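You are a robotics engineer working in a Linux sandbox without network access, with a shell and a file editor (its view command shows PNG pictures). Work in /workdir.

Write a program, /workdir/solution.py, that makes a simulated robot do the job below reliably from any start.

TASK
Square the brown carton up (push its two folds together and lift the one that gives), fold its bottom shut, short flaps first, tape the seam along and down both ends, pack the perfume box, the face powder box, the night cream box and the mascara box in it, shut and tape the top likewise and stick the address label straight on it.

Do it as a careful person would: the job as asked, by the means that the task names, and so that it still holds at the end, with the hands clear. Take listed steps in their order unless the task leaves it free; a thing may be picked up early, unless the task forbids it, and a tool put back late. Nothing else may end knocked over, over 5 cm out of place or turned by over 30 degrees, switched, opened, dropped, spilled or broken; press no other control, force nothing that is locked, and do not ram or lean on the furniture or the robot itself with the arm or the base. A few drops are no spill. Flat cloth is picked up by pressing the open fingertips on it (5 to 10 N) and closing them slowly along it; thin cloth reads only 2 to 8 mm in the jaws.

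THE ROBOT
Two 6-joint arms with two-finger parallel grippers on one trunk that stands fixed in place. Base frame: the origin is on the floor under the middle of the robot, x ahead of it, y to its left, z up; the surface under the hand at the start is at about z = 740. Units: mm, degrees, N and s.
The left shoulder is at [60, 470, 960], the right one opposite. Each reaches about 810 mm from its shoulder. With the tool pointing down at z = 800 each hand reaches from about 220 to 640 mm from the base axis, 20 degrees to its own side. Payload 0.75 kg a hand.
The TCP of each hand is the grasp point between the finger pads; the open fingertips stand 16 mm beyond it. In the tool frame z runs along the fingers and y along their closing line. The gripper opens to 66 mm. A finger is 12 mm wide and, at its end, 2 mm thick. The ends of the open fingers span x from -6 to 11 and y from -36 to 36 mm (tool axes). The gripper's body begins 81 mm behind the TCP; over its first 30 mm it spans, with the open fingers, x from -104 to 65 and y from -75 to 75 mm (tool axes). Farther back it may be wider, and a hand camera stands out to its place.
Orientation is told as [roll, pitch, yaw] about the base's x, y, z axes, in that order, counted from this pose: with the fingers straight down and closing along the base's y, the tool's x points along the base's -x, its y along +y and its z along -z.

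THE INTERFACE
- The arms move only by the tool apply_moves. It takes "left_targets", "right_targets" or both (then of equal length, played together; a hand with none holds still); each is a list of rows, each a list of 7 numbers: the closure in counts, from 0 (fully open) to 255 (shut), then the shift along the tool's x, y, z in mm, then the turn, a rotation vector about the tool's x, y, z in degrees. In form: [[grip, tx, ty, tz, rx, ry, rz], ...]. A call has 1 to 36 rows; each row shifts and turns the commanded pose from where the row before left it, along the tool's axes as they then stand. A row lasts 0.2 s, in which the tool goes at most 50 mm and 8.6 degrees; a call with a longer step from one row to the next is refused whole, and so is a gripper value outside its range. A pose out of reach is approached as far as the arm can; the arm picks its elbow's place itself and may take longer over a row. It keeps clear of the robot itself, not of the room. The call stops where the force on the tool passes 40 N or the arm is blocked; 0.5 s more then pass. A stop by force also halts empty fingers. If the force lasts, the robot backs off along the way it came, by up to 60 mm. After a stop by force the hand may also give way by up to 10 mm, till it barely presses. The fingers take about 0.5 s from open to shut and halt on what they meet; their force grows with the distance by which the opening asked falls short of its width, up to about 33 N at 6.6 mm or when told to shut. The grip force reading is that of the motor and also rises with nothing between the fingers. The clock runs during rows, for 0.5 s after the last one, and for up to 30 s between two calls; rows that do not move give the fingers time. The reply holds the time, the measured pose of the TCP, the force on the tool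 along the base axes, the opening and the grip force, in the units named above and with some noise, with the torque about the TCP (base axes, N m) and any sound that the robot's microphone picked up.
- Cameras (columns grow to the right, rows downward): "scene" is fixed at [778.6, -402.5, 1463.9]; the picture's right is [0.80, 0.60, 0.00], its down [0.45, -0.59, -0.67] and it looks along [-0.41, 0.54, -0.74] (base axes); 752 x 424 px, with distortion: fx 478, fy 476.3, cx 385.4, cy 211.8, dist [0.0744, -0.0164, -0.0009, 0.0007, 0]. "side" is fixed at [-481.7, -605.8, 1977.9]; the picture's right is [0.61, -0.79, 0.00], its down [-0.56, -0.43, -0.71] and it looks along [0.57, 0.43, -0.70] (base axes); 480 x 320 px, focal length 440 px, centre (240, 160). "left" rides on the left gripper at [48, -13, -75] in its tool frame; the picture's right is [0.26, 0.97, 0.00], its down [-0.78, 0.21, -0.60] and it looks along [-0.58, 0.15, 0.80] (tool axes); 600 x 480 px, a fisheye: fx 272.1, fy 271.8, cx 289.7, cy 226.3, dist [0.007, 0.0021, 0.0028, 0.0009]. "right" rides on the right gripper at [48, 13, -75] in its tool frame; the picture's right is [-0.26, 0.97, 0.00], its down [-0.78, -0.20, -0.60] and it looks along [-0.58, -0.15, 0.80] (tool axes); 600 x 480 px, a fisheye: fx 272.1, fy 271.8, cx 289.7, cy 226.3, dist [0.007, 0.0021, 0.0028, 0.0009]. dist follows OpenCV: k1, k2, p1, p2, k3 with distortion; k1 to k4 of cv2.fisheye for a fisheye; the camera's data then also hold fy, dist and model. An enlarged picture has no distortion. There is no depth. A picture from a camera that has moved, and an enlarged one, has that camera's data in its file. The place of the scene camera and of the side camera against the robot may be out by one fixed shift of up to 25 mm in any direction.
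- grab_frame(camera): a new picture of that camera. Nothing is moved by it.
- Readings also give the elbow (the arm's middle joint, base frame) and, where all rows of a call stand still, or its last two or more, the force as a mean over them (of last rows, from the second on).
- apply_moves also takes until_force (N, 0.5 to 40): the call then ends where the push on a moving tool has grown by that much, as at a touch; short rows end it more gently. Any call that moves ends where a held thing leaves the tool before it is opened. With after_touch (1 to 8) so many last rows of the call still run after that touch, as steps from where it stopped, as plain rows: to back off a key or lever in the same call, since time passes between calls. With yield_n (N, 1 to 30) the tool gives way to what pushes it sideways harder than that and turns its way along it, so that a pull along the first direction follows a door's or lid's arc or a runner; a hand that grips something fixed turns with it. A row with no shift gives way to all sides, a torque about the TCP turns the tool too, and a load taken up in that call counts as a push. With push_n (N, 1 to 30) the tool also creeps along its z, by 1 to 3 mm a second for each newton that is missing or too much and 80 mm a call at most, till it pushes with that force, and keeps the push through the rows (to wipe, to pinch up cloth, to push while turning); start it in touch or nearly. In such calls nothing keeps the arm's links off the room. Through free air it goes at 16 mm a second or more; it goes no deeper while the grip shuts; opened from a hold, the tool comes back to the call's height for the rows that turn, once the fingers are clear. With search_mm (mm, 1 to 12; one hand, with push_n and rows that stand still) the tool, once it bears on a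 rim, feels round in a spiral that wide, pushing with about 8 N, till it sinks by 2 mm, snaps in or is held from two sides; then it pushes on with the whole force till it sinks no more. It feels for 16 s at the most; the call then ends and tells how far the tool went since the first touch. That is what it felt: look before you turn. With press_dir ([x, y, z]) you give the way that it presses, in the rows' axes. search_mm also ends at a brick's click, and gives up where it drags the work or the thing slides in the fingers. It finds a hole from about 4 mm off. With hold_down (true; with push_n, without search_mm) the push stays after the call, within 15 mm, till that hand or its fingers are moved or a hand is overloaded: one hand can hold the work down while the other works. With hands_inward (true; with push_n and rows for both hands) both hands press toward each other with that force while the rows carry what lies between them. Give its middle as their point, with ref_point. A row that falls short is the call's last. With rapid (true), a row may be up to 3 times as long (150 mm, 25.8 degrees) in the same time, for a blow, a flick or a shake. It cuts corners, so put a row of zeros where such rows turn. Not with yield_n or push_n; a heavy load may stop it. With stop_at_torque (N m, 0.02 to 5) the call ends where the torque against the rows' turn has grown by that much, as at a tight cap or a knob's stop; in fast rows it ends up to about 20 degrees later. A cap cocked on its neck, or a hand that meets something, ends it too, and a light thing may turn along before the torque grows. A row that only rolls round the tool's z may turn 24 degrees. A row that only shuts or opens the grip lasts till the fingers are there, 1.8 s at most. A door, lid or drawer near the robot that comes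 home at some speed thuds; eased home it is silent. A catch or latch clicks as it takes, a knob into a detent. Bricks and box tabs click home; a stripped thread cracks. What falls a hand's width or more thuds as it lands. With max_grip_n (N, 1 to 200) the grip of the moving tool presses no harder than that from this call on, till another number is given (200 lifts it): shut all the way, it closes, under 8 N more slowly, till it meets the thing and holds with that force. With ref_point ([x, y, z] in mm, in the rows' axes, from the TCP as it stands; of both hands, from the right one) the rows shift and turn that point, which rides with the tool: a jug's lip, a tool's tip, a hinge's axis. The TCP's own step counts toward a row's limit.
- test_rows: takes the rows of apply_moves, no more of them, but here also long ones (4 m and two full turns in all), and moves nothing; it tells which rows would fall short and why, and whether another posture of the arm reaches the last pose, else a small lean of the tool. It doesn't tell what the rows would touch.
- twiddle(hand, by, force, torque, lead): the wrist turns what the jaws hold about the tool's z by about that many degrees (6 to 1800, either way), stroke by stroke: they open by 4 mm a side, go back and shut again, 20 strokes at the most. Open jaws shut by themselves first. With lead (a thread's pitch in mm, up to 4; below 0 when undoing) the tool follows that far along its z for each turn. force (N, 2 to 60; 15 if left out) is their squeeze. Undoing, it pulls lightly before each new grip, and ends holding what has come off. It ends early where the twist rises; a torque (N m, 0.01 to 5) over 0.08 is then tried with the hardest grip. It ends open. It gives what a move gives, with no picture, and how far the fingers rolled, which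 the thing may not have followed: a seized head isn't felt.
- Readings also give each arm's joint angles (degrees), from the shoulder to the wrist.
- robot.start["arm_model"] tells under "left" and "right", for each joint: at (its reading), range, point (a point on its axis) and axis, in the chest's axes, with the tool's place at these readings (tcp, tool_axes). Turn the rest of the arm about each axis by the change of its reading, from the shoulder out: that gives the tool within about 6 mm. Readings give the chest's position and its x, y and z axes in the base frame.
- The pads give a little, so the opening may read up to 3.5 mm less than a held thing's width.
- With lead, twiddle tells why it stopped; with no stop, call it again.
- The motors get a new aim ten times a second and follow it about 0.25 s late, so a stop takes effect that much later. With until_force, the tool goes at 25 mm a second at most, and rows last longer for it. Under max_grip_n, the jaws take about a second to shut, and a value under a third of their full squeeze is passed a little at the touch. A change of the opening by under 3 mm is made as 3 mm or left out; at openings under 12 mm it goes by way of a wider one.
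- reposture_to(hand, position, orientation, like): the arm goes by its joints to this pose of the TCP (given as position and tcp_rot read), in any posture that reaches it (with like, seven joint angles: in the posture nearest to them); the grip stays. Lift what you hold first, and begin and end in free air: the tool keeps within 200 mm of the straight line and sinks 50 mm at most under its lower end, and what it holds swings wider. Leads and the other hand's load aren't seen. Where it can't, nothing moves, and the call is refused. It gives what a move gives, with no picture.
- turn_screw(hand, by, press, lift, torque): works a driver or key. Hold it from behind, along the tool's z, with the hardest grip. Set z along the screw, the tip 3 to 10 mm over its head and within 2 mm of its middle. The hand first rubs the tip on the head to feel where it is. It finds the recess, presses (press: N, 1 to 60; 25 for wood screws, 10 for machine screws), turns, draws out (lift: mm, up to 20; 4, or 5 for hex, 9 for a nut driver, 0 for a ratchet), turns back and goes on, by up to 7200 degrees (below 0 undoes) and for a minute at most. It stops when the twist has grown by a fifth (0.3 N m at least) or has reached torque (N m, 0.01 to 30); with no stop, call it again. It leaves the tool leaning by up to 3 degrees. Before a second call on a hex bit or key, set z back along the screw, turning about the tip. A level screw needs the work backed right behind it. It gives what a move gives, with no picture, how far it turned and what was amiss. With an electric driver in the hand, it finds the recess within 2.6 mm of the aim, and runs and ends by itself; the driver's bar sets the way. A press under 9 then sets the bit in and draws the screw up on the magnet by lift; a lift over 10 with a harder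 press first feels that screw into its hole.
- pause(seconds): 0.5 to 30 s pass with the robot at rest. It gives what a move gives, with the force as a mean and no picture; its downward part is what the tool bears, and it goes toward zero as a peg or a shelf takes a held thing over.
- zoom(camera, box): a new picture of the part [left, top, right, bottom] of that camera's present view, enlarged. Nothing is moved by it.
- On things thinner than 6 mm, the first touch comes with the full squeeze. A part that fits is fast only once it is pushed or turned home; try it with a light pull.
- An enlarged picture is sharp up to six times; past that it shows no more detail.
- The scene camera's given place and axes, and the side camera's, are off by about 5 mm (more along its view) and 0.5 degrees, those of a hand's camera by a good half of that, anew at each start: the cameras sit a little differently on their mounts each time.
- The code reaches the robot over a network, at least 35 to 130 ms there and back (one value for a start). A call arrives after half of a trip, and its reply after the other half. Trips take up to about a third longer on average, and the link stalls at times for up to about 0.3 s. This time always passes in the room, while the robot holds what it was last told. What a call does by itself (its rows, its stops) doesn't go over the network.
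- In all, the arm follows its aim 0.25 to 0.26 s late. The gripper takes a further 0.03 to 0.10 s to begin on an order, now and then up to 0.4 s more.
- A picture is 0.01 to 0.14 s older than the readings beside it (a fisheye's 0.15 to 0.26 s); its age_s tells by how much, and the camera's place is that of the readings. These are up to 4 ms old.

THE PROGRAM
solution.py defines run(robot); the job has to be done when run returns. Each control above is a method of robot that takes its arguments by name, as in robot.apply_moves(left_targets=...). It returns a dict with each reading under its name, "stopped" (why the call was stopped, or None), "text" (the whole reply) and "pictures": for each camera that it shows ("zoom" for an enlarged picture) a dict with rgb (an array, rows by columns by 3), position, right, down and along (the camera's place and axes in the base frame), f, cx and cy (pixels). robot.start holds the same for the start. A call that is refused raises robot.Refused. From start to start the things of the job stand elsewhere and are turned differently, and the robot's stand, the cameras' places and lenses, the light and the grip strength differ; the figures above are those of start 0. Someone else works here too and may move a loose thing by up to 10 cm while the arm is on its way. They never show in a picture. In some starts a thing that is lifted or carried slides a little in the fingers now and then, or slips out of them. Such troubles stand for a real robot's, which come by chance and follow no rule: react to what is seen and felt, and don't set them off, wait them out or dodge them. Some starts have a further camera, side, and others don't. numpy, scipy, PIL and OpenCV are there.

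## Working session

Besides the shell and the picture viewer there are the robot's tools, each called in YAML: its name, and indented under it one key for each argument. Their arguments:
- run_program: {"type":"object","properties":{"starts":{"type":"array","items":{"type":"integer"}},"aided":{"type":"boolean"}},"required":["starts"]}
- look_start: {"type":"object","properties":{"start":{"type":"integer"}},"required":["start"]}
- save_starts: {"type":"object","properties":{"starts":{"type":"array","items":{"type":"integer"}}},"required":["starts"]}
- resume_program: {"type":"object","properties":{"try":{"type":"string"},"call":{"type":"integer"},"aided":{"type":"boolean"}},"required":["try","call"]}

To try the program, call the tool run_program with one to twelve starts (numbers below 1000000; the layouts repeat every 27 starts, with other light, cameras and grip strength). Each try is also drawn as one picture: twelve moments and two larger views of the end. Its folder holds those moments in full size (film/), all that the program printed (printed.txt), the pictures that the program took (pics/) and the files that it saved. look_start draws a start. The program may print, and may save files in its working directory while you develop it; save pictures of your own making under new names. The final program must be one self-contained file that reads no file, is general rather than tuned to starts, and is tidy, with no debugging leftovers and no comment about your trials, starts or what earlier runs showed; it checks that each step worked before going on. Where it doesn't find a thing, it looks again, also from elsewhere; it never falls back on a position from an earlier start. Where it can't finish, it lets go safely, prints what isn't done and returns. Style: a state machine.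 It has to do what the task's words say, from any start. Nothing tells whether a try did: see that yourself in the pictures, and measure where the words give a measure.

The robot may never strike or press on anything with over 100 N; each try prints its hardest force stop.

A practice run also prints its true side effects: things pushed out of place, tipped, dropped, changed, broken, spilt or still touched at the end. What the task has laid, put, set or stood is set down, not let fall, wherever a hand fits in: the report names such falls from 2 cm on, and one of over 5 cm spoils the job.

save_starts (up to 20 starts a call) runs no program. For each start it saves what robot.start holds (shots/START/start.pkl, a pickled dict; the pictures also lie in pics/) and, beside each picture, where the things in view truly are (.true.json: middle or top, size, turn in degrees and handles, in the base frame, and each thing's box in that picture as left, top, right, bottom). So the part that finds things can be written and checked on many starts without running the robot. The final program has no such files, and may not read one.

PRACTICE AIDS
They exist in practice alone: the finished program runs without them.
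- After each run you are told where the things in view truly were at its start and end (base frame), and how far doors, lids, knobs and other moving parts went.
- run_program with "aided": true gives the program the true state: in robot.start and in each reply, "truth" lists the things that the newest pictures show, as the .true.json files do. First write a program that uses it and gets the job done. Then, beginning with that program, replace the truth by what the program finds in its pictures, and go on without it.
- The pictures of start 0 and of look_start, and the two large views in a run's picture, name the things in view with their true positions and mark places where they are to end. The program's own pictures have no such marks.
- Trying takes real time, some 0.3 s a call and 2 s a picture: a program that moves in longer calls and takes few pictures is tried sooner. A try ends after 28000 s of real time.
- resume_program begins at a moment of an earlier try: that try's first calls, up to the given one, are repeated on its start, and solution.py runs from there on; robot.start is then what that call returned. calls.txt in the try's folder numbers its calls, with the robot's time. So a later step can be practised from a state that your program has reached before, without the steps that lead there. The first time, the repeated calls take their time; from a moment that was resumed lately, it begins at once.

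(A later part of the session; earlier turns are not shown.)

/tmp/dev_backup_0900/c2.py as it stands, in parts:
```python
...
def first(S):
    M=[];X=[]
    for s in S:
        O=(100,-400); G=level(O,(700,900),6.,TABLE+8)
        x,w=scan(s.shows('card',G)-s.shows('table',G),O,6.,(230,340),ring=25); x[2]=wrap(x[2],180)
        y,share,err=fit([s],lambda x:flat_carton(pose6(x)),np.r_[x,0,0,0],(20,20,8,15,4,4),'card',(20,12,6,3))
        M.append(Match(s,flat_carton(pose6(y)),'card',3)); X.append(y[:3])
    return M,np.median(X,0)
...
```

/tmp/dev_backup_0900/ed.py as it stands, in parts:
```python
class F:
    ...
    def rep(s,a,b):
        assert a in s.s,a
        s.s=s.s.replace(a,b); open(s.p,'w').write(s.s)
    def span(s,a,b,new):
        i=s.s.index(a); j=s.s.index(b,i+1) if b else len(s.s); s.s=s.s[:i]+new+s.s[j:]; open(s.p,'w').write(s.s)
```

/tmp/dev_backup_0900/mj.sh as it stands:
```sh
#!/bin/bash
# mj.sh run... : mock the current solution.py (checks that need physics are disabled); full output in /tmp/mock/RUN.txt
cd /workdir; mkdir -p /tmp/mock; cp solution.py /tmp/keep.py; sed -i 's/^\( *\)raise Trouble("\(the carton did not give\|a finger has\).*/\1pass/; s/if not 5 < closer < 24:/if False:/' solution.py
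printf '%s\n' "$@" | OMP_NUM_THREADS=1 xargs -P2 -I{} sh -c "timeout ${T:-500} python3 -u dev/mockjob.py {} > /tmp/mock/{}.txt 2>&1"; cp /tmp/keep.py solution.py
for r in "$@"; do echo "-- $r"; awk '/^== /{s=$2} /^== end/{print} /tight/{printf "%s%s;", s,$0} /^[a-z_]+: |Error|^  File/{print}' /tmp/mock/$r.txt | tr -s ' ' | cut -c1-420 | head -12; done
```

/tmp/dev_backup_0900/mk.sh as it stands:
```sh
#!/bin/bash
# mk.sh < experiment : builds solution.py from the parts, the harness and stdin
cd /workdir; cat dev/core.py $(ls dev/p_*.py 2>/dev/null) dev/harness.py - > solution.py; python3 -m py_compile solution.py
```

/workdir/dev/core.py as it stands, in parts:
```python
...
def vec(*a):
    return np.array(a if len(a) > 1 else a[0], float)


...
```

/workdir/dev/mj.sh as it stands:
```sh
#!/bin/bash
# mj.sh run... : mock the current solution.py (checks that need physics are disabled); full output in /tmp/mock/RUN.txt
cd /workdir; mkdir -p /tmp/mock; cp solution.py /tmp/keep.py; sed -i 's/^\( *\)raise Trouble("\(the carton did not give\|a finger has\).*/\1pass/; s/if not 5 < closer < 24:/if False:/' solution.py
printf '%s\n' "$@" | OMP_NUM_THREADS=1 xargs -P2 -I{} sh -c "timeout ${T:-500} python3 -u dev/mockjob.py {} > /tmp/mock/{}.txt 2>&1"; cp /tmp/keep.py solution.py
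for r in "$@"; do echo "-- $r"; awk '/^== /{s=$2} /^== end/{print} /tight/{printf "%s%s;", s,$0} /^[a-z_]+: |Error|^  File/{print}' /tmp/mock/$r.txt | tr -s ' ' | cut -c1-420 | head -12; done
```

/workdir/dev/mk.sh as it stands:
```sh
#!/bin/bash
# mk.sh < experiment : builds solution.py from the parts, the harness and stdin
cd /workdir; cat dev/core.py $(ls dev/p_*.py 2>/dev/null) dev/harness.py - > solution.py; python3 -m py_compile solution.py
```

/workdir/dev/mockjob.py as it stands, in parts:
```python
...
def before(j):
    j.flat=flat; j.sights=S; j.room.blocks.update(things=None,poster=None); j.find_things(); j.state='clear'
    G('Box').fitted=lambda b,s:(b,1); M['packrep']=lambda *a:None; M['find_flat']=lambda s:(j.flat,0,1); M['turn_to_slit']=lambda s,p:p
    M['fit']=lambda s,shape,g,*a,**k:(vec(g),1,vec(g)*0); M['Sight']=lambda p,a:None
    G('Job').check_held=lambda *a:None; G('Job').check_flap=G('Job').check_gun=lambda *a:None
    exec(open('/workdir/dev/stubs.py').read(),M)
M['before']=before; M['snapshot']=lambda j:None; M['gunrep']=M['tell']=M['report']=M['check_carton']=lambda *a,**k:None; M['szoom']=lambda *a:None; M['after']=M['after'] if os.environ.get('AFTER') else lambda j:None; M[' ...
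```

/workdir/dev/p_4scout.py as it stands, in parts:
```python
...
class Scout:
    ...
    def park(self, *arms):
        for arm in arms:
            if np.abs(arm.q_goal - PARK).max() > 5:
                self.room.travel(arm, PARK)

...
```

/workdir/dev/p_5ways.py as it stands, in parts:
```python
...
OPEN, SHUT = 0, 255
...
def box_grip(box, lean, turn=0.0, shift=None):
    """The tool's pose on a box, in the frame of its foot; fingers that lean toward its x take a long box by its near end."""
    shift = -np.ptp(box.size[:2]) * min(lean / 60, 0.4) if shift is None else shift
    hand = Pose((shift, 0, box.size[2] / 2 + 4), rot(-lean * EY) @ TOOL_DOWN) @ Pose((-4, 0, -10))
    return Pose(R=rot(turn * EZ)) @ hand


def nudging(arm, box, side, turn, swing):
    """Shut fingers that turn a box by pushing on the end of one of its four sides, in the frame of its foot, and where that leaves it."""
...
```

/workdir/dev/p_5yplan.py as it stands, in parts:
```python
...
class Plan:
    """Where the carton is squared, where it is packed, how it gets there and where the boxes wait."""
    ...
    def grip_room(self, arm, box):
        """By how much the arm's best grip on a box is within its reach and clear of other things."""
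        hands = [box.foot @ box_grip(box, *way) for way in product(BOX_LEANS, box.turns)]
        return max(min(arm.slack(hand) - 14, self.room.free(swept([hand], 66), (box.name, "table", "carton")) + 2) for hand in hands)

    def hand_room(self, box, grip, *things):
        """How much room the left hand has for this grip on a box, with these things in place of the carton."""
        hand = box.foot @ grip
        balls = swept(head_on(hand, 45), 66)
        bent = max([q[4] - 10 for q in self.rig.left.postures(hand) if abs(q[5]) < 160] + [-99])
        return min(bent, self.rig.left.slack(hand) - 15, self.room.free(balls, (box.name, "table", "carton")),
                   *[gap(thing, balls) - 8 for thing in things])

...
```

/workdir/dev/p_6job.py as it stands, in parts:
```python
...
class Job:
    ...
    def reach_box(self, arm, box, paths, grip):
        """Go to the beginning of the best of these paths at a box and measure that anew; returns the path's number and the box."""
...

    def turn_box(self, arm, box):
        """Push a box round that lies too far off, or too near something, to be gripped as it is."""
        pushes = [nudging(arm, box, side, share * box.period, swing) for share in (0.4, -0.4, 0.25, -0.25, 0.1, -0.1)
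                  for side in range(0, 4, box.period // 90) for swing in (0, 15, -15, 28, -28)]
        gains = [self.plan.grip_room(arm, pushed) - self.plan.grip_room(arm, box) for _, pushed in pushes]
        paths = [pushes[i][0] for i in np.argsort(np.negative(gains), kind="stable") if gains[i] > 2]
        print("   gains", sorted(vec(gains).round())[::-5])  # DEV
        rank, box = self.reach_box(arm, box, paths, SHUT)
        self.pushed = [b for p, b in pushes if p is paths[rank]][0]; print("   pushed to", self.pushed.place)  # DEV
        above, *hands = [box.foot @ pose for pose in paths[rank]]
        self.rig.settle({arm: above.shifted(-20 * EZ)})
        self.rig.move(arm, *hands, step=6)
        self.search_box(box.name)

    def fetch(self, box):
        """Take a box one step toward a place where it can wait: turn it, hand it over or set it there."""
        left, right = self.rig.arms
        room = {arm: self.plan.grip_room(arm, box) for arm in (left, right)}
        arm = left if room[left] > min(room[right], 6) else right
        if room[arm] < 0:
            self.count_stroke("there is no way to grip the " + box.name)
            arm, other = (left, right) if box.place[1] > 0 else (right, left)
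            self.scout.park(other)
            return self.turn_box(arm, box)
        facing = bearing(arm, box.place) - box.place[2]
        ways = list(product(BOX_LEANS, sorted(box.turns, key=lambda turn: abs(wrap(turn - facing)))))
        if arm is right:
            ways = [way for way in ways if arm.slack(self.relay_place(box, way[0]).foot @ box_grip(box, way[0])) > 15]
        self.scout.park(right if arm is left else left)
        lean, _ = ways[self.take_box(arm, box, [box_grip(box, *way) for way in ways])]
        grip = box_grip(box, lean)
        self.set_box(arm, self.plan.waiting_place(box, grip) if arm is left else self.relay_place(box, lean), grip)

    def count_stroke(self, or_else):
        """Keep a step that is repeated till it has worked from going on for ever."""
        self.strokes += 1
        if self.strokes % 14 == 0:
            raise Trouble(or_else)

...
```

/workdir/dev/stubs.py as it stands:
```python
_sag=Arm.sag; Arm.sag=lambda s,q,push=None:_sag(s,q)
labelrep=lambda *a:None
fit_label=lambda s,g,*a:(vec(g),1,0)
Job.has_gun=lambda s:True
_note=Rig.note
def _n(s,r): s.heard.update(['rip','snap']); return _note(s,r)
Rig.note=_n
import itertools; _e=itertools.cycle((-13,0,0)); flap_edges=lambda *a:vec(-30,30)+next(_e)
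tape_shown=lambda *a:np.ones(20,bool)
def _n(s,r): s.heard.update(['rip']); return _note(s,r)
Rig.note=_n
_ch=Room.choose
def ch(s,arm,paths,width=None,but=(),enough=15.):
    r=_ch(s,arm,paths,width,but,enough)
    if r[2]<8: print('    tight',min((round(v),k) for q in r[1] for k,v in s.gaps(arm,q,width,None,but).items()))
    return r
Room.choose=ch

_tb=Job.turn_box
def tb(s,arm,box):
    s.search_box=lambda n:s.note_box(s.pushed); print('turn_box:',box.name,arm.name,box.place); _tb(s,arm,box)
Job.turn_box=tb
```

```bash
cd /workdir/dev; python3 - <<'E'
from ed import F
f=F('p_5ways.py')
f.rep('min(lean / 60, 0.4)','min(lean / 60, 0.52)')
f=F('p_6job.py')
f.span('''    def turn_box(self, arm, box):''','''        above, *hands = [box.foot''','''    def turn_box(self, arm, box, paths):
        """Push a box round that lies too far off, or too near something, to be gripped as it is."""
        rank, box = self.reach_box(arm, box, paths, SHUT)
        self.pushed = [b for p, b in Plan.tried if p is paths[rank]][0]; print("   pushed to", self.pushed.place)  # DEV
''')
f.span('''        if room[arm] < 0:''','''        facing = bearing''','''        self.scout.park(right if arm is left else left)
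        pushes = self.plan.pushes(arm, box) if room[arm] < 0 else []
        if pushes:
            self.count_stroke("the %s does not turn" % box.name)
            return self.turn_box(arm, box, pushes)
''')
f.rep('''        self.scout.park(right if arm is left else left)
        lean, _ =''','''        lean, _ =''')
f=F('p_5yplan.py')
f.rep('''    def hand_room(self, box, grip, *things):''','''    def pushes(self, arm, box):
        """The pushes after which the arm has more room to grip a box, the best first."""
        pushes = [nudging(arm, box, side, share * box.period, swing) for share in (0.4, -0.4, 0.25, -0.25, 0.1, -0.1)
                  for side in range(0, 4, box.period // 90) for swing in (0, 15, -15, 28, -28)]
        gains = vec([self.grip_room(arm, pushed) for _, pushed in pushes]) - self.grip_room(arm, box)
        Plan.tried = pushes; print("   room", self.grip_room(arm, box), "gains", np.sort(gains.round())[::-5])  # DEV
        return [pushes[i][0] for i in np.argsort(-gains, kind="stable") if gains[i] > 3]

    def hand_room(self, box, grip, *things):''')
f=F('stubs.py')
f.rep('def tb(s,arm,box):','def tb(s,arm,box,p):'); f.rep('_tb(s,arm,box)','_tb(s,arm,box,p)')
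E
cd ..; (echo "END='drag'"; cat dev/std.txt) | dev/mk.sh; time dev/mj.sh 111_start69 111_start56 ; for r in 69 56; do grep -h -B1 -A12 "gains" /tmp/mock/111_start$r.txt | cut -c1-200; done; sed -n 1,126p dev/p_4scout.py
```

```text
-- 111_start69
turn_box: mascara box right [ 666.6 -120.1 149.4]
clear tight (1, 'feeder');clear tight (-1, 'feeder');== end at drag (call 109, 167 s) 8 to do
-- 111_start56
turn_box: face powder box right [629.3 -58.6 81.3]
== end at drag (call 110, 158 s) 8 to do
== clear (call 34, 45 s)
   room -66.19180369669846 gains [ 76.  70.  67.  48.  43.  34.  15. -21. -31. -37. -40. -61.]
turn_box: mascara box right [ 666.6 -120.1  149.4]
    tight (1, 'feeder')
   enter right 10 [34. 58. 54. -6. 27.  9.] [32. 57. 52. -1. 43.  2.] 1
   box mascara box [0. 0. 0.] 1
   pushed to [ 664.9 -132.3  185.4]
== clear (call 44, 62 s)
    tight (-1, 'feeder')
   enter right 10 [ 42.  41.  88. -72.  27.  96.] [ 37.  57.  68. -65.  26.  86.] -1
   box mascara box [0. 0. 0.] 1
   enter right 0 [  39.   41.   89.   70.   38. -105.] [  39.   47.   89.   77.   36. -113.] 103
== clear (call 59, 87 s)
   enter left 1 [ 51.  57.  35.   0.  88. 141.] [ 51.  62.  43.   0.  76. 141.] 137
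== clear (call 34, 46 s)
   room -41.22001633376499 gains [53. 49. 46. 43. 37. 36. 36. 35. 34. 34. 32. 31. 26. 25. 24. 23. 16. 16. 14. 14. 12. 11. 10. 10.]
turn_box: face powder box right [629.3 -58.6  81.3]
   enter right 5 [40. 59. 54. -8. 22. 10.] [38. 58. 52. -2. 37.  4.] 27
   box face powder box [0. 0. 0.] 1
   pushed to [631.5 -72.  110.1]
== clear (call 44, 63 s)
   enter right 16 [ 41.  44.  77. -36.  23.  50.] [ 38.  63.  53. -28.  27.  39.] 10
   box face powder box [0. 0. 0.] 1
   enter right 0 [ 50.  37.  94.  61.  29. -90.] [  50.   43.   93.   71.   27. -100.] 97
== clear (call 61, 84 s)
   enter left 0 [ 58.  43.  61.  -0.  76. -33.] [ 58.  50.  65.  -0.  65. -33.] 98
   box face powder box [0. 0. 0.] 1
   best [415.  360.   22.8] [103. 181.  21.  24.  16.  17.] gun


# ---------------------------------------------------------------- finding things

BOXES = {"perfume box": ("purple", vec(80, 46, 34)), "night cream box": ("blue", vec(50, 50, 36)),
         "face powder box": ("pink", vec(54, 54, 24)), "mascara box": ("grey", vec(85, 24, 22))}
LABEL, LABEL_Z = vec(40, 60, 0.2), TABLE + 75.5      # its x points off the feeder
ON_FLAT = TABLE + 11      # the top of the flat carton
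GUN_Z = TABLE + 29      # the gun's frame: at its handle, x toward the nose, z up as it lies
AREA = vec(200, -560), vec(640, 1280)      # the part of the table that is mapped: corner and extent
PARK = vec(0, -20, 100, 0, 80, 0)
SURVEY = [(30, 60, 150), (30, 120, 120), (45, 90, -30), (45, 120, -30), (15, 150, -90),      # tilt, azimuth, roll
          (30, 150, -150), (30, -150, 180), (45, 180, 30)]
BESIDE = [(400, 320, 20, 150), (570, 320, 20, 150), (460, 500, 20, -150), (430, 580, 10, 180, -80), (620, 580, 15, 180, -80)]
MISFIT = vec(1, 0.7, 0.8, 2, 1.2, 4, 2, 2, 2, 0.25, 0.25, 0.25)      # usual size of joint offsets and camera skew


def find_flat(sight):
    """The flat carton in a single picture: (x, y, yaw), the edges found and the share of them that agrees."""
    points = level(*AREA, 6.0, TABLE + 8)
    guess, _ = scan(sight.shows("card", points) - sight.shows("table", points), AREA[0], 6.0, (230, 340), ring=25)

    def shape(x):
        return flat_carton(lying(x, TABLE + x[3]) @ Pose(R=rot((x[4], x[5], 0))))

    x, share, _ = fit([sight], shape, np.r_[guess, 0, 0, 0], (20, 20, 8, 15, 4, 4), "card", (20, 12, 6, 3))
    return x[:3], Match(sight, shape(x), "card", 3), share


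def turn_to_slit(sights, place):
    """Of the two ways round of the flat carton, the one whose dark slits the pictures show."""
    line = vec([(x, 30, 8) for x in (-105, -90, -75, -60, 60, 75, 90, 105)])
    across = line[:, None] + np.arange(-5, 6)[:, None] * EY

    def darkness(yaw):
        shades = [s.pick(s.tone, s.project(lying((*place[:2], yaw)) @ across))[..., 2] for s in sights]
        return np.median([np.ptp(shade, axis=1) for shade in shades])

    return vec(*place[:2], wrap(max((place[2], place[2] + 180), key=darkness)))


def search_carton(sights, shape, guess):
    """The numbers for a shape of the carton, moved and turned to where the pictures show card and no table."""
    x = vec(guess)
    points = lying(x).inv() @ balls_of(shape(x))[::3, :3]

    def worth(place):
        there = lying(place) @ points
        return sum(np.mean(s.shows("card", there) - 4 * s.shows("table", there)) for s in sights)

    for pitch in (24.0, 8.0, 3.0):
        x[:3] = max((x[:3] + vec(step) * (pitch, pitch, pitch / 3) for step in product(range(-5, 6), repeat=3)
                     if pitch > 20 or np.abs(step).max() < 3), key=worth)
    return x


def calibrate(arms, sights):
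    """Find the arms' joint offsets and camera skews from pictures of the flat carton.

    Returns the carton's place and, for each picture, the share of its outline that agrees."""
    places, matches, _ = zip(*[find_flat(s) for s in sights])
    yaws = vec(places)[:, 2]
    middle = min(yaws, key=lambda yaw: np.abs(wrap(yaws - yaw, 180)).sum())
    place = vec(*np.median(places, 0)[:2], middle)
    same_way = np.abs(wrap(yaws - middle)) < 90

    def settle(p):
        for arm, misfit in zip(arms, p[3:].reshape(2, 12) * MISFIT):
            arm.offset, arm.skew = np.split(misfit, 2)
        for s in sights:
            s.place()
        return [corners(flat_carton(lying(place + p[:3] + (0, 0, turn)))) for turn in (180, 0)]

    def residuals(p, scale):
        ways = settle(p)
        return np.concatenate([softened(m.misses(ways[int(way)]), scale) / 2.5 for m, way in zip(matches, same_way)] + [p[3:]])

    p = np.zeros(27)
    for scale in (3.0, 1.5, 1.0):
        p = least_squares(residuals, p, args=(scale,), max_nfev=15).x
        settle(p)
        place, p[:3] = turn_to_slit(sights, place + p[:3]), 0
        shape, same_way = flat_carton(lying(place)), np.ones(len(sights), bool)
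        matches = [Match(s, shape, "card", 3) for s in sights]
    return place, vec([np.sum(np.abs(m.misses(corners(shape))) < 1.5) / (len(m.a) + m.doubts + 10) for m in matches])


def table_ends(sights):
    """The x of the table's near edge and the y of its left end."""
    floor = level(*AREA, 4.0, TABLE)
    bare = solid(sights, floor, 2) == 0
    near = np.percentile(bare[:, np.abs(floor[0, :, 1]) < 400].argmax(0), 25)
    left = np.percentile(bare[int(near) + 5:int(near) + 80, ::-1].argmax(1), 15)
    return AREA[0][0] + 4 * near, floor[0, -1, 1] - 4 * left


def wall_beyond(end):
    return Block(Pose((500, end + 115, 1000)), (2000, 200, 1000))


class Clutter:
    """All else on the table: what no picture could see through."""

    PITCH, LOW = 8.0, 112.0

    def __init__(self, sights, known, edge, end):
        floor = level(*AREA, self.PITCH, TABLE)
        taken = (solid(sights, floor, 2) > 0) & (floor[..., 0] > edge + 12) & (floor[..., 1] < end - 12)
        for block in known:
            taken &= block.distance(floor * (1, 1, 0) + (0, 0, block.pose.p[2])) > 6 + 0.4 * block.size[2]
        taken, height = binary_opening(taken, np.ones((2, 2))), np.zeros(taken.shape)
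        for z in np.arange(8, self.LOW + 1, 8):
            taken &= solid(sights, floor + z * EZ, 2) > 0
            height[taken] = z + 4
        for i in range(1, len(height)):      # what is taller, like the poster, leans back
            height[i, taken[i]] = np.maximum(height[i - 1] + 1.95 * self.PITCH, 80)[taken[i]]
        self.height = height
        filled = height[..., None] > np.arange(0, 400, self.PITCH)
        self.field = np.float32(distance_transform_edt(~filled) - distance_transform_edt(filled) - 0.5 + filled) * self.PITCH

    def distance(self, points):
        cells = (points - (*AREA[0], TABLE)) / self.PITCH
        beyond = np.linalg.norm(cells - np.clip(cells, 0, vec(self.field.shape) - 1), axis=-1)
        return map_coordinates(self.field, np.moveaxis(cells, -1, 0), order=1, mode="nearest") + beyond * self.PITCH


real	0m18.574s
user	0m34.337s
sys	0m0.845s
```

```bash
cd /workdir; (echo "END='done'"; cat dev/std.txt) | dev/mk.sh; dev/mj.sh 111_start27 111_start79
```

```text
-- 111_start27
square tight (8, 'feeder');tip_over tight (-1, 'feeder');== end at done (call 941, 1565 s) 0 to do
-- 111_start79
turn_box: face powder box right [549.9 -9.6 84.3]
== end at done (call 887, 1476 s) 0 to do
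```

run_program:
  starts: [27,31,56,57,69,77]
  aided: true

```text
start 27: the program ran to its end; ended at 1646 s after 919 calls; force stops 0; side effects: pc carton back top is still touched; pc carton front top is still touched; picture: runs/115_start27/film.png
truly, at the start (base frame, mm): perfume box middle [365.0, 334.0, 757.0], turned -5.0 degrees; brown carton inside top [348.0, 131.0, 813.0], turned -95.0 degrees; face powder box middle [420.0, -209.0, 752.0], turned 90.0 degrees; night cream box middle [508.0, 308.0, 758.0], turned 117.0 degrees; mascara box middle [332.0, -163.0, 751.0], turned 119.0 degrees; address label middle [498.0, -158.0, 815.0], turned -84.0 degrees; brown carton left wall middle [391.0, 157.0, 748.0], turned to 2.0 degrees (shut 90.0, open 0.0); brown carton left bottom flap middle [313.0, 165.0, 748.0], turned to 0.0 degrees (shut 90.0, open 0.0); brown carton front bottom flap middle [307.0, 135.0, 742.0], turned to 0.0 degrees (shut 90.0, open 0.0); brown carton left top flap middle [468.0, 150.0, 748.0], turned to 0.0 degrees (shut 90.0, open 0.0); brown carton back bottom flap middle [294.0, -4.0, 751.0], turned to 0.0 degrees (shut 90.0, open 0.0); brown carton right bottom flap middle [295.0, -35.0, 744.0], turned to -0.0 degrees (shut 90.0, open 0.0); brown carton front top flap middle [469.0, 120.0, 742.0], turned to 0.0 degrees (shut 90.0, open 0.0); brown carton back wall middle [375.0, -12.0, 751.0], turned to 178.0 degrees (shut 90.0, open 0.0); brown carton right wall middle [372.0, -42.0, 744.0], turned to 2.0 degrees (shut 90.0, open 0.0); brown carton back top flap middle [456.0, -20.0, 751.0], turned to 0.0 degrees (shut 90.0, open 0.0)
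truly, at the end (base frame, mm): brown carton middle [358.0, 89.0, 787.0], turned 41.0 degrees; brown carton inside top [406.0, 35.0, 748.0], turned 41.0 degrees; night cream box middle [416.0, 96.0, 789.0], turned -145.0 degrees; mascara box middle [357.0, 62.0, 791.0], turned -55.0 degrees; address label middle [498.0, -158.0, 815.0], turned -84.0 degrees; brown carton front top flap middle [367.0, 80.0, 866.0], turned to 20.6 degrees (shut 90.0, open 0.0); brown carton right top flap middle [456.0, 79.0, 829.0], turned to 90.0 degrees (shut 90.0, open 0.0); brown carton back top flap middle [430.0, 9.0, 833.0], turned to 90.3 degrees (shut 90.0, open 0.0); brown carton right wall middle [483.0, 102.0, 787.0], turned to 89.3 degrees (shut 90.0, open 0.0); brown carton back wall middle [454.0, -18.0, 788.0], turned to 90.6 degrees (shut 90.0, open 0.0); brown carton right bottom flap middle [456.0, 79.0, 745.0], turned to 89.7 degrees (shut 90.0, open 0.0); brown carton left top flap middle [356.0, -8.0, 829.0], turned to 90.0 degrees (shut 90.0, open 0.0); brown carton back bottom flap middle [431.0, 9.0, 742.0], turned to 89.9 degrees (shut 90.0, open 0.0); brown carton left wall middle [330.0, -32.0, 787.0], turned to 89.3 degrees (shut 90.0, open 0.0); label feeder middle [561.0, -151.0, 777.0], turned -84.0 degrees; carton leaflet middle [840.0, 48.0, 873.0], turned -97.0 degrees
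truly, parts that move: brown carton left wall turns from 90 (shut) to 0 (open) degrees: 2 at the start, 2 to 135 on the way, 89.3 at the end; brown carton left bottom flap turns from 90 (shut) to 0 (open) degrees: 0 at the start, 0 to 93.5 on the way, 89.6 at the end; brown carton front bottom flap turns from 90 (shut) to 0 (open) degrees: 0 at the start, -1.5 to 90.3 on the way, 89.9 at the end; brown carton left top flap turns from 90 (shut) to 0 (open) degrees: 0 at the start, -1.2 to 94.8 on the way, 90 at the end; brown carton back bottom flap turns from 90 (shut) to 0 (open) degrees: 0 at the start, -1.5 to 90.3 on the way, 89.9 at the end; brown carton right bottom flap turns from 90 (shut) to 0 (open) degrees: -0 at the start, -0 to 99.4 on the way, 89.7 at the end; brown carton front top flap turns from 90 (shut) to 0 (open) degrees: 0 at the start, -87.2 to 39.4 on the way, 20.6 at the end; brown carton back wall turns from 90 (shut) to 0 (open) degrees: 178 at the start, 45 to 178 on the way, 90.6 at the end
.  -8.9] ft=5
   enter left 0 [  27.    8.  116.   46.   58. -105.] [  38.   26.  104.   51.   47. -103.] 135
== shut_lid (call 914, 1633 s)
   enter right 0 [ 50.  29.  90.  42.  19. -52.] [ 54.  43.  78.  40.  15. -48.] 106
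shut_lid: the flaps do not go down
  T  [407.  35. 787.] hd 41.5 up 1.00 bb=90 bt=90 bw=91 ft=21 lt=90 lw=89 rb=90 rt=90 rw=89
== end at back_off (call 919, 1645 s) 2 to do
------------------------------------------------------------------------------------------------------------------------------------------------------------------------------------------------------------------------------------------------------------------------------------------------------------------------------------------------------------------------------------------------------------------------------------------------------------------------------------------------------------------------------------------------------------------------------------------------------------------------------------------------------------------------------------------------------------------------------------------------------------------------------------------------------------------------------------------------------------------------------------------------------------------------------------------------------------------------------------------------------------------------------------------------------------------------------------------------------------------------------------------------------------------------------------------------------------------------------------------------------------------------------------------------------------------------------------------------------------------------------------------------------------------------------------------------------------------------------------------------------------------------------------------------------------------------------------------------------------------------------------------------------------------------------------------------------------------------------------------------------------------------------------------------------------------------------------------------------------------------------------------------------------------------------------------------------------------------------------------------------------------------------------------------------------------------------------------------------------------------------------------------------------------------------------

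start 31: the program ran to its end; ended at 1792 s after 1061 calls; force stops 1, the hardest at 40 N; side effects: pc gun is still touched; picture: runs/115_start31/film.png
truly, at the start (base frame, mm): perfume box middle [358.0, 291.0, 757.0], turned -156.0 degrees; brown carton inside top [301.0, 117.0, 813.0], turned -88.0 degrees; face powder box middle [517.0, -293.0, 752.0], turned -156.0 degrees; night cream box middle [558.0, 190.0, 758.0], turned 104.0 degrees; mascara box middle [417.0, -221.0, 751.0], turned -9.0 degrees; address label middle [500.0, -143.0, 815.0], turned -95.0 degrees; brown carton right wall middle [346.0, -52.0, 744.0], turned to 2.0 degrees (shut 90.0, open 0.0); brown carton back wall middle [345.0, -21.0, 751.0], turned to 178.0 degrees (shut 90.0, open 0.0); brown carton right bottom flap middle [269.0, -54.0, 744.0], turned to -0.0 degrees (shut 90.0, open 0.0); brown carton back bottom flap middle [264.0, -24.0, 751.0], turned to 0.0 degrees (shut 90.0, open 0.0); brown carton right top flap middle [424.0, -49.0, 744.0], turned to -0.0 degrees (shut 90.0, open 0.0); brown carton back top flap middle [427.0, -18.0, 751.0], turned to 0.0 degrees (shut 90.0, open 0.0); brown carton left bottom flap middle [262.0, 146.0, 748.0], turned to 0.0 degrees (shut 90.0, open 0.0); brown carton front bottom flap middle [259.0, 116.0, 742.0], turned to 0.0 degrees (shut 90.0, open 0.0); brown carton left wall middle [339.0, 149.0, 748.0], turned to 2.0 degrees (shut 90.0, open 0.0); label feeder middle [563.0, -149.0, 777.0], turned -95.0 degrees
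truly, at the end (base frame, mm): brown carton middle [345.0, 167.0, 787.0], turned 24.0 degrees; brown carton inside top [374.0, 102.0, 748.0], turned 24.0 degrees; address label middle [501.0, -142.0, 815.0], turned -96.0 degrees; red tape gun middle [455.0, 448.0, 1070.0], turned 6.0 degrees; brown carton back top flap middle [389.0, 69.0, 833.0], turned to 90.2 degrees (shut 90.0, open 0.0); brown carton back wall middle [404.0, 36.0, 787.0], turned to 90.2 degrees (shut 90.0, open 0.0); brown carton left top flap middle [314.0, 75.0, 829.0], turned to 89.9 degrees (shut 90.0, open 0.0); brown carton right top flap middle [435.0, 129.0, 829.0], turned to 89.9 degrees (shut 90.0, open 0.0); label feeder middle [563.0, -148.0, 777.0], turned -96.0 degrees; brown carton front top flap middle [359.0, 135.0, 833.0], turned to 90.2 degrees (shut 90.0, open 0.0); brown carton left wall middle [281.0, 60.0, 787.0], turned to 89.8 degrees (shut 90.0, open 0.0); brown carton back bottom flap middle [389.0, 69.0, 742.0], turned to 90.0 degrees (shut 90.0, open 0.0); brown carton right wall middle [467.0, 143.0, 787.0], turned to 89.8 degrees (shut 90.0, open 0.0); carton leaflet middle [778.0, 69.0, 873.0], turned -91.0 degrees; pink sponge pack middle [405.0, -410.0, 785.0], turned -90.0 degrees; orange sponge pack middle [505.0, -410.0, 785.0], turned -90.0 degrees
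truly, parts that move: brown carton right wall turns from 90 (shut) to 0 (open) degrees: 2 at the start, 2 to 135 on the way, 89.8 at the end; brown carton back wall turns from 90 (shut) to 0 (open) degrees: 178 at the start, 45 to 178 on the way, 90.2 at the end; brown carton right bottom flap turns from 90 (shut) to 0 (open) degrees: -0 at the start, -0.7 to 96.8 on the way, 89.7 at the end; brown carton back bottom flap turns from 90 (shut) to 0 (open) degrees: 0 at the start, -1.5 to 90.3 on the way, 90 at the end; brown carton right top flap turns from 90 (shut) to 0 (open) degrees: -0 at the start, -1.5 to 92.1 on the way, 89.9 at the end; brown carton back top flap turns from 90 (shut) to 0 (open) degrees: 0 at the start, -78.4 to 90.3 on the way, 90.2 at the end; brown carton left bottom flap turns from 90 (shut) to 0 (open) degrees: 0 at the start, 0 to 93.9 on the way, 89.7 at the end; brown carton front bottom flap turns from 90 (shut) to 0 (open) degrees: 0 at the start, -1.5 to 90.3 on the way, 90 at the end
 s)
put_gun_back: the left arm has no posture for its way
  T  [374. 101. 787.] hd 24.1 up 1.00 bb=90 bt=90 bw=90 ft=90 lt=90 lw=90 rt=90 rw=90
== back_off (call 1054, 1785 s)
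== put_gun_back (call 1057, 1789 s)
put_gun_back: the left arm has no posture for its way
  T  [374. 101. 787.] hd 24.1 up 1.00 bb=90 bt=90 bw=90 ft=90 lt=90 lw=90 rt=90 rw=90
== end at back_off (call 1061, 1792 s) 2 to do
------------------------------------------------------------------------------------------------------------------------------------------------------------------------------------------------------------------------------------------------------------------------------------------------------------------------------------------------------------------------------------------------------------------------------------------------------------------------------------------------------------------------------------------------------------------------------------------------------------------------------------------------------------------------------------------------------------------------------------------------------------------------------------------------------------------------------------------------------------------------------------------------------------------------------------------------------------------------------------------------------------------------------------------------------------------------------------------------------------------------------------------------------------------------------------------------------------------------------------------------------------------------------------------------------------------------------------------------------------------------------------------------------------------------------------------------------------------------------------------------------------------------------------------------------------------------------------------------------------------------------------------------------------------------------------------------------------------------------------------------------------------------------------------------------------------------------------------------------------------------------------------------------------------------------------------------------------------------------------------------------------------------------------------------------------------------------------------------------------------------------------------------------------------------------------

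start 56: the program ran to its end; ended at 261 s after 156 calls; force stops 0; side effects: none; picture: runs/115_start56/film.png
truly, at the start (base frame, mm): perfume box middle [342.0, 317.0, 757.0], turned 47.0 degrees; brown carton inside top [395.0, 132.0, 813.0], turned -100.0 degrees; face powder box middle [624.0, -58.0, 752.0], turned 172.0 degrees; night cream box middle [564.0, 313.0, 758.0], turned 47.0 degrees; mascara box middle [396.0, -236.0, 751.0], turned 101.0 degrees; address label middle [538.0, -244.0, 815.0], turned -85.0 degrees; brown carton left bottom flap middle [363.0, 168.0, 748.0], turned to 0.0 degrees (shut 90.0, open 0.0); brown carton front bottom flap middle [354.0, 139.0, 742.0], turned to 0.0 degrees (shut 90.0, open 0.0); brown carton left wall middle [440.0, 154.0, 748.0], turned to 2.0 degrees (shut 90.0, open 0.0); brown carton back bottom flap middle [330.0, 1.0, 751.0], turned to 0.0 degrees (shut 90.0, open 0.0); brown carton right bottom flap middle [328.0, -29.0, 744.0], turned to -0.0 degrees (shut 90.0, open 0.0); brown carton back wall middle [410.0, -13.0, 751.0], turned to 178.0 degrees (shut 90.0, open 0.0); brown carton right wall middle [404.0, -43.0, 744.0], turned to 2.0 degrees (shut 90.0, open 0.0); brown carton left top flap middle [516.0, 141.0, 748.0], turned to 0.0 degrees (shut 90.0, open 0.0); brown carton front top flap middle [514.0, 110.0, 742.0], turned to 0.0 degrees (shut 90.0, open 0.0); brown carton right top flap middle [481.0, -56.0, 744.0], turned to -0.0 degrees (shut 90.0, open 0.0)
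truly, at the end (base frame, mm): brown carton middle [434.0, 125.0, 742.0], turned -100.0 degrees; perfume box middle [330.0, 510.0, 757.0], turned 99.0 degrees; brown carton inside top [395.0, 132.0, 813.0], turned -100.0 degrees; face powder box middle [624.0, -58.0, 752.0], turned 172.0 degrees; night cream box middle [616.0, 249.0, 758.0], turned 45.0 degrees; mascara box middle [396.0, -236.0, 751.0], turned 101.0 degrees; address label middle [538.0, -244.0, 815.0], turned -85.0 degrees; purple sponge pack middle [355.0, -360.0, 785.0], turned -90.0 degrees; hook rack sign middle [395.0, -575.0, 766.0], turned -90.0 degrees; pink sponge pack middle [455.0, -360.0, 785.0], turned -90.0 degrees; red tape gun middle [514.0, 476.0, 769.0], turned 9.0 degrees; notched bar middle [330.0, -575.0, 749.0], turned -90.0 degrees; orange sponge pack middle [555.0, -360.0, 785.0], turned -90.0 degrees; hook rack base middle [515.0, -575.0, 751.0], turned -90.0 degrees
truly, parts that move: brown carton left bottom flap turns from 90 (shut) to 0 (open) degrees: 0 at the start, 0 to 0 on the way, 0 at the end; brown carton front bottom flap turns from 90 (shut) to 0 (open) degrees: 0 at the start, 0 to 0 on the way, 0 at the end; brown carton left wall turns from 90 (shut) to 0 (open) degrees: 2 at the start, 2 to 2 on the way, 2 at the end; brown carton back bottom flap turns from 90 (shut) to 0 (open) degrees: 0 at the start, 0 to 0 on the way, 0 at the end; brown carton right bottom flap turns from 90 (shut) to 0 (open) degrees: -0 at the start, -0 to -0 on the way, -0 at the end; brown carton back wall turns from 90 (shut) to 0 (open) degrees: 178 at the start, 178 to 178 on the way, 178 at the end; brown carton right wall turns from 90 (shut) to 0 (open) degrees: 2 at the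 start, 2 to 2 on the way, 2 at the end; brown carton left top flap turns from 90 (shut) to 0 (open) degrees: 0 at the start, 0 to 0 on the way, 0 at the end
.] [23. 52. 50. -0. 68.  1.] 37
   box night cream box [0. 0. 0.] 0.0
   search night cream box [(array([624.4, 246.8,  44.3]), np.float64(0.98)), (array([620.1, 251.6,  45.1]), np.float64(0.79)), (array([0., 0., 0.]), 0.0), (array([632.6, 225.5,   1. ]), np.float64(0.29))]
clear: the night cream box is not where it was
  T  [0. 0. 0.] hd 0.0 up 1.00 
== end at back_off (call 156, 261 s) 8 to do
-------------------------------------------------------------------------------------------------------------------------------------------------------------------------------------------------------------------------------------------------------------------------------------------------------------------------------------------------------------------------------------------------------------------------------------------------------------------------------------------------------------------------------------------------------------------------------------------------------------------------------------------------------------------------------------------------------------------------------------------------------------------------------------------------------------------------------------------------------------------------------------------------------------------------------------------------------------------------------------------------------------------------------------------------------------------------------------------------------------------------------------------------------------------------------------------------------------------------------------------------------------------------------------------------------------------------------------------------------------------------------------------------------------------------------------------------------------------------------------------------------------------------------------------------------------------------------------------------------------------------------------------------------------------------------------------------------------------------------------------------------------------------------------------------------------------------------------------------------------------------------------------------------------------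-----------------------------------------------------------------------------------------------------------------------------------------------------------------------------------------------------------------------------------------------------------------

start 57: the program ran to its end; ended at 201 s after 121 calls; force stops 0; side effects: none; picture: runs/115_start57/film.png
truly, at the start (base frame, mm): brown carton middle [338.0, 114.0, 742.0], turned -90.0 degrees; perfume box middle [330.0, 335.0, 757.0], turned 33.0 degrees; brown carton inside top [299.0, 114.0, 813.0], turned -90.0 degrees; face powder box middle [339.0, -241.0, 752.0], turned 61.0 degrees; night cream box middle [463.0, 367.0, 758.0], turned -73.0 degrees; mascara box middle [582.0, -60.0, 751.0], turned -133.0 degrees; address label middle [416.0, -238.0, 815.0], turned -77.0 degrees; brown carton left wall middle [338.0, 144.0, 748.0], turned to 2.0 degrees (shut 90.0, open 0.0); brown carton left top flap middle [416.0, 144.0, 748.0], turned to 0.0 degrees (shut 90.0, open 0.0); brown carton left bottom flap middle [261.0, 144.0, 748.0], turned to 0.0 degrees (shut 90.0, open 0.0); brown carton front top flap middle [420.0, 114.0, 742.0], turned to 0.0 degrees (shut 90.0, open 0.0); brown carton front bottom flap middle [257.0, 114.0, 742.0], turned to 0.0 degrees (shut 90.0, open 0.0); brown carton back bottom flap middle [257.0, -26.0, 751.0], turned to 0.0 degrees (shut 90.0, open 0.0); brown carton back wall middle [339.0, -26.0, 751.0], turned to 178.0 degrees (shut 90.0, open 0.0); brown carton right bottom flap middle [261.0, -56.0, 744.0], turned to -0.0 degrees (shut 90.0, open 0.0); brown carton right wall middle [339.0, -56.0, 744.0], turned to 2.0 degrees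 (shut 90.0, open 0.0)
truly, at the end (base frame, mm): perfume box middle [330.0, 335.0, 757.0], turned 33.0 degrees; brown carton inside top [299.0, 114.0, 813.0], turned -90.0 degrees; face powder box middle [339.0, -241.0, 752.0], turned 61.0 degrees; night cream box middle [298.0, 524.0, 758.0], turned -77.0 degrees; mascara box middle [582.0, -60.0, 751.0], turned -133.0 degrees; address label middle [416.0, -238.0, 815.0], turned -77.0 degrees; red tape gun middle [491.0, 488.0, 769.0], turned 3.0 degrees; pink sponge pack middle [405.0, -360.0, 785.0], turned -90.0 degrees; hook rack sign middle [345.0, -575.0, 766.0], turned -90.0 degrees; purple sponge pack middle [305.0, -360.0, 785.0], turned -90.0 degrees; orange sponge pack middle [505.0, -360.0, 785.0], turned -90.0 degrees; notched bar middle [280.0, -575.0, 749.0], turned -90.0 degrees; hook rack base middle [465.0, -575.0, 751.0], turned -90.0 degrees; label feeder middle [477.0, -224.0, 777.0], turned -77.0 degrees; brown carton left wall middle [338.0, 144.0, 748.0], turned to 2.0 degrees (shut 90.0, open 0.0); brown carton left bottom flap middle [261.0, 144.0, 748.0], turned to 0.0 degrees (shut 90.0, open 0.0)
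truly, parts that move: brown carton left wall turns from 90 (shut) to 0 (open) degrees: 2 at the start, 2 to 2 on the way, 2 at the end; brown carton left top flap turns from 90 (shut) to 0 (open) degrees: 0 at the start, 0 to 0 on the way, 0 at the end; brown carton left bottom flap turns from 90 (shut) to 0 (open) degrees: 0 at the start, 0 to 0 on the way, 0 at the end; brown carton front top flap turns from 90 (shut) to 0 (open) degrees: 0 at the start, 0 to 0 on the way, 0 at the end; brown carton front bottom flap turns from 90 (shut) to 0 (open) degrees: 0 at the start, 0 to 0 on the way, 0 at the end; brown carton back bottom flap turns from 90 (shut) to 0 (open) degrees: 0 at the start, 0 to 0 on the way, 0 at the end; brown carton back wall turns from 90 (shut) to 0 (open) degrees: 178 at the start, 178 to 178 on the way, 178 at the end; brown carton right bottom flap turns from 90 (shut) to 0 (open) degrees: -0 at the start, -0 to -0 on the way, -0 at the end
clear: the left arm has no posture for its way
  T  [338. 245. 748.] hd -90.0 up 0.00 lb=0 lt=0 lw=2
== back_off (call 116, 196 s)
== clear (call 118, 199 s)
   room -1.7539656386412616 gains [  -3.   -5.   -8.  -11.  -29.  -40.  -41.  -55.  -75.  -91. -101. -120.]
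clear: the left arm has no posture for its way
  T  [0. 0. 0.] hd 0.0 up 1.00 lb=0 lw=2
== end at back_off (call 121, 201 s) 8 to do
------------------------------------------------------------------------------------------------------------------------------------------------------------------------------------------------------------------------------------------------------------------------------------------------------------------------------------------------------------------------------------------------------------------------------------------------------------------------------------------------------------------------------------------------------------------------------------------------------------------------------------------------------------------------------------------------------------------------------------------------------------------------------------------------------------------------------------------------------------------------------------------------------------------------------------------------------------------------------------------------------------------------------------------------------------------------------------------------------------------------------------------------------------------------------------------------------------------------------------------------------------------------------------------------------------------------------------------------------------------------------------------------------------------------------------------------------------------------------------------------------------------------------------------------------------------------------------------------------------------------------------------------------------------------------------------------------------------------------------------------------------------------------------------------------------------------------------------------------------------------------------------------------------------------------------------------------------------------------------------------------------------------------------------------------------------------------------------------------------------------------------------------------------------------------------

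start 69: the program ran to its end; ended at 1791 s after 979 calls; force stops 1, the hardest at 40 N; side effects: pc carton back top is still touched; pc carton front top is still touched; picture: runs/115_start69/film.png
truly, at the start (base frame, mm): brown carton middle [495.0, 105.0, 742.0], turned -90.0 degrees; perfume box middle [373.0, 262.0, 757.0], turned 121.0 degrees; brown carton inside top [455.0, 105.0, 813.0], turned -90.0 degrees; face powder box middle [445.0, -283.0, 752.0], turned -140.0 degrees; night cream box middle [537.0, 294.0, 758.0], turned 123.0 degrees; mascara box middle [665.0, -125.0, 751.0], turned -121.0 degrees; address label middle [613.0, -240.0, 815.0], turned -90.0 degrees; hook rack sign middle [445.0, -625.0, 766.0], turned -90.0 degrees; notched bar middle [380.0, -625.0, 749.0], turned -90.0 degrees; brown carton left bottom flap middle [418.0, 135.0, 748.0], turned to 0.0 degrees (shut 90.0, open 0.0); saddle hook middle [456.0, -825.0, 771.0], turned -90.0 degrees; brown carton front bottom flap middle [414.0, 105.0, 742.0], turned to 0.0 degrees (shut 90.0, open 0.0); brown carton left wall middle [495.0, 135.0, 748.0], turned to 2.0 degrees (shut 90.0, open 0.0); saddle hook middle [456.0, -870.0, 771.0], turned -90.0 degrees; hook holder middle [478.0, -870.0, 760.0], turned -90.0 degrees; hook rack base middle [565.0, -625.0, 751.0], turned -90.0 degrees
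truly, at the end (base frame, mm): brown carton middle [343.0, 43.0, 787.0], turned 31.0 degrees; perfume box middle [348.0, -35.0, 764.0], turned 121.0 degrees; brown carton inside top [379.0, -18.0, 748.0], turned 31.0 degrees; face powder box middle [414.0, 2.0, 759.0], turned 30.0 degrees; night cream box middle [417.0, 3.0, 789.0], turned 121.0 degrees; mascara box middle [346.0, -35.0, 792.0], turned 121.0 degrees; address label middle [613.0, -240.0, 815.0], turned -90.0 degrees; brown carton front top flap middle [341.0, 46.0, 869.0], turned to -4.4 degrees (shut 90.0, open 0.0); brown carton right top flap middle [436.0, 15.0, 831.0], turned to 86.8 degrees (shut 90.0, open 0.0); brown carton back top flap middle [402.0, -57.0, 856.0], turned to 49.0 degrees (shut 90.0, open 0.0); brown carton right wall middle [467.0, 33.0, 787.0], turned to 89.7 degrees (shut 90.0, open 0.0); brown carton left top flap middle [322.0, -52.0, 831.0], turned to 86.4 degrees (shut 90.0, open 0.0); brown carton front bottom flap middle [361.0, 13.0, 742.0], turned to 90.0 degrees (shut 90.0, open 0.0); brown carton right bottom flap middle [436.0, 15.0, 745.0], turned to 89.7 degrees (shut 90.0, open 0.0); brown carton left wall middle [292.0, -70.0, 787.0], turned to 89.7 degrees (shut 90.0, open 0.0); brown carton left bottom flap middle [322.0, -52.0, 745.0], turned to 89.7 degrees (shut 90.0, open 0.0)
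truly, parts that move: brown carton left bottom flap turns from 90 (shut) to 0 (open) degrees: 0 at the start, 0 to 94.7 on the way, 89.7 at the end; brown carton front bottom flap turns from 90 (shut) to 0 (open) degrees: 0 at the start, -1.5 to 90.3 on the way, 90 at the end; brown carton left wall turns from 90 (shut) to 0 (open) degrees: 2 at the start, 2 to 135 on the way, 89.7 at the end; brown carton left top flap turns from 90 (shut) to 0 (open) degrees: 0 at the start, -0.9 to 96.7 on the way, 86.4 at the end; brown carton front top flap turns from 90 (shut) to 0 (open) degrees: 0 at the start, -85.7 to 36 on the way, -4.4 at the end; brown carton back bottom flap turns from 90 (shut) to 0 (open) degrees: 0 at the start, -1.5 to 90.3 on the way, 90 at the end; brown carton back wall turns from 90 (shut) to 0 (open) degrees: 178 at the start, 45 to 178 on the way, 90.3 at the end; brown carton right bottom flap turns from 90 (shut) to 0 (open) degrees: -0 at the start, -0.1 to 98.3 on the way, 89.7 at the end
37
   [976 stop: stopped in row 16 (right hand): the force on the tool passed its limit]
shut_lid: stopped in row 16 (right hand): the force on the tool passed its limit at 40 N (the readings are from after the stop); the commanded pose is now the measured one
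  T  [379. -18. 787.] hd 30.5 up 1.00 bt=49 fb=90 ft=-4 lb=90 lt=86 lw=90 rb=90 rt=87 rw=90
== end at back_off (call 979, 1791 s) 2 to do
------------------------------------------------------------------------------------------------------------------------------------------------------------------------------------------------------------------------------------------------------------------------------------------------------------------------------------------------------------------------------------------------------------------------------------------------------------------------------------------------------------------------------------------------------------------------------------------------------------------------------------------------------------------------------------------------------------------------------------------------------------------------------------------------------------------------------------------------------------------------------------------------------------------------------------------------------------------------------------------------------------------------------------------------------------------------------------------------------------------------------------------------------------------------------------------------------------------------------------------------------------------------------------------------------------------------------------------------------------------------------------------------------------------------------------------------------------------------------------------------------------------------------------------------------------------------------------------------------------------------------------------------------------------------------------------------------------------------------------------------------------------------------------------------------------------------------------------------------------------------------------------------------------------------------------------------------------------------------------------------------------------------------------------------------------------------------------------------------------------------------------------------------------------------------------

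start 77: the program ran to its end; ended at 1683 s after 896 calls; force stops 1, the hardest at 40 N; side effects: pc carton back top is still touched; pc carton front top is still touched; picture: runs/115_start77/film.png
truly, at the start (base frame, mm): perfume box middle [291.0, 291.0, 757.0], turned 5.0 degrees; brown carton inside top [357.0, 144.0, 813.0], turned -93.0 degrees; face powder box middle [469.0, -153.0, 752.0], turned 93.0 degrees; night cream box middle [382.0, 387.0, 758.0], turned 132.0 degrees; mascara box middle [659.0, 105.0, 751.0], turned -132.0 degrees; address label middle [537.0, -133.0, 815.0], turned -103.0 degrees; brown carton back bottom flap middle [308.0, 6.0, 751.0], turned to 0.0 degrees (shut 90.0, open 0.0); brown carton right bottom flap middle [310.0, -24.0, 744.0], turned to -0.0 degrees (shut 90.0, open 0.0); brown carton back wall middle [389.0, 2.0, 751.0], turned to 178.0 degrees (shut 90.0, open 0.0); brown carton right wall middle [388.0, -28.0, 744.0], turned to 2.0 degrees (shut 90.0, open 0.0); brown carton left bottom flap middle [320.0, 176.0, 748.0], turned to 0.0 degrees (shut 90.0, open 0.0); brown carton left wall middle [398.0, 172.0, 748.0], turned to 2.0 degrees (shut 90.0, open 0.0); brown carton front bottom flap middle [315.0, 146.0, 742.0], turned to 0.0 degrees (shut 90.0, open 0.0); brown carton left top flap middle [475.0, 168.0, 748.0], turned to 0.0 degrees (shut 90.0, open 0.0); brown carton back top flap middle [470.0, -2.0, 751.0], turned to 0.0 degrees (shut 90.0, open 0.0); brown carton right top flap middle [465.0, -32.0, 744.0], turned to -0.0 degrees (shut 90.0, open 0.0)
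truly, at the end (base frame, mm): brown carton middle [356.0, 87.0, 787.0], turned 43.0 degrees; perfume box middle [376.0, 12.0, 764.0], turned 133.0 degrees; brown carton inside top [404.0, 34.0, 748.0], turned 43.0 degrees; face powder box middle [438.0, 64.0, 759.0], turned -48.0 degrees; night cream box middle [437.0, 61.0, 789.0], turned 132.0 degrees; mascara box middle [380.0, 10.0, 792.0], turned -48.0 degrees; address label middle [652.0, -31.0, 740.0], turned 112.0 degrees; brown carton front top flap middle [355.0, 87.0, 869.0], turned to -1.6 degrees (shut 90.0, open 0.0); brown carton right top flap middle [454.0, 79.0, 832.0], turned to 85.4 degrees (shut 90.0, open 0.0); brown carton back top flap middle [443.0, -5.0, 864.0], turned to 29.1 degrees (shut 90.0, open 0.0); brown carton left top flap middle [356.0, -10.0, 834.0], turned to 82.4 degrees (shut 90.0, open 0.0); brown carton front bottom flap middle [380.0, 60.0, 742.0], turned to 90.0 degrees (shut 90.0, open 0.0); brown carton right wall middle [480.0, 103.0, 787.0], turned to 89.1 degrees (shut 90.0, open 0.0); brown carton left wall middle [330.0, -35.0, 787.0], turned to 89.1 degrees (shut 90.0, open 0.0); brown carton right bottom flap middle [454.0, 79.0, 745.0], turned to 89.7 degrees (shut 90.0, open 0.0); brown carton back wall middle [455.0, -18.0, 787.0], turned to 90.9 degrees (shut 90.0, open 0.0)
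truly, parts that move: brown carton back bottom flap turns from 90 (shut) to 0 (open) degrees: 0 at the start, -1.8 to 90.3 on the way, 90 at the end; brown carton right bottom flap turns from 90 (shut) to 0 (open) degrees: -0 at the start, -2.2 to 101.8 on the way, 89.7 at the end; brown carton back wall turns from 90 (shut) to 0 (open) degrees: 178 at the start, 45 to 178 on the way, 90.9 at the end; brown carton right wall turns from 90 (shut) to 0 (open) degrees: 2 at the start, 2 to 135 on the way, 89.1 at the end; brown carton left bottom flap turns from 90 (shut) to 0 (open) degrees: 0 at the start, 0 to 96.6 on the way, 89.7 at the end; brown carton left wall turns from 90 (shut) to 0 (open) degrees: 2 at the start, 2 to 135 on the way, 89.1 at the end; brown carton front bottom flap turns from 90 (shut) to 0 (open) degrees: 0 at the start, -1.5 to 90.4 on the way, 90 at the end; brown carton left top flap turns from 90 (shut) to 0 (open) degrees: 0 at the start, -1.3 to 100.3 on the way, 82.4 at the end
14
   [893 stop: stopped in row 17 (right hand): the force on the tool passed its limit]
shut_lid: stopped in row 17 (right hand): the force on the tool passed its limit at 40 N (the readings are from after the stop); the commanded pose is now the measured one
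  T  [405.  35. 787.] hd 42.8 up 1.00 bt=29 bw=91 fb=90 ft=-2 lt=82 lw=89 rb=90 rt=85 rw=89
== end at back_off (call 896, 1682 s) 2 to do
------------------------------------------------------------------------------------------------------------------------------------------------------------------------------------------------------------------------------------------------------------------------------------------------------------------------------------------------------------------------------------------------------------------------------------------------------------------------------------------------------------------------------------------------------------------------------------------------------------------------------------------------------------------------------------------------------------------------------------------------------------------------------------------------------------------------------------------------------------------------------------------------------------------------------------------------------------------------------------------------------------------------------------------------------------------------------------------------------------------------------------------------------------------------------------------------------------------------------------------------------------------------------------------------------------------------------------------------------------------------------------------------------------------------------------------------------------------------------------------------------------------------------------------------------------------------------------------------------------------------------------------------------------------------------------------------------------------------------------------------------------------------------------------------------------------------------------------------------------------------------------------------------------------------------------------------------------------------------------------------------------------------------------------------------------------------------------------------------------------------------------------------------------------------------------
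```

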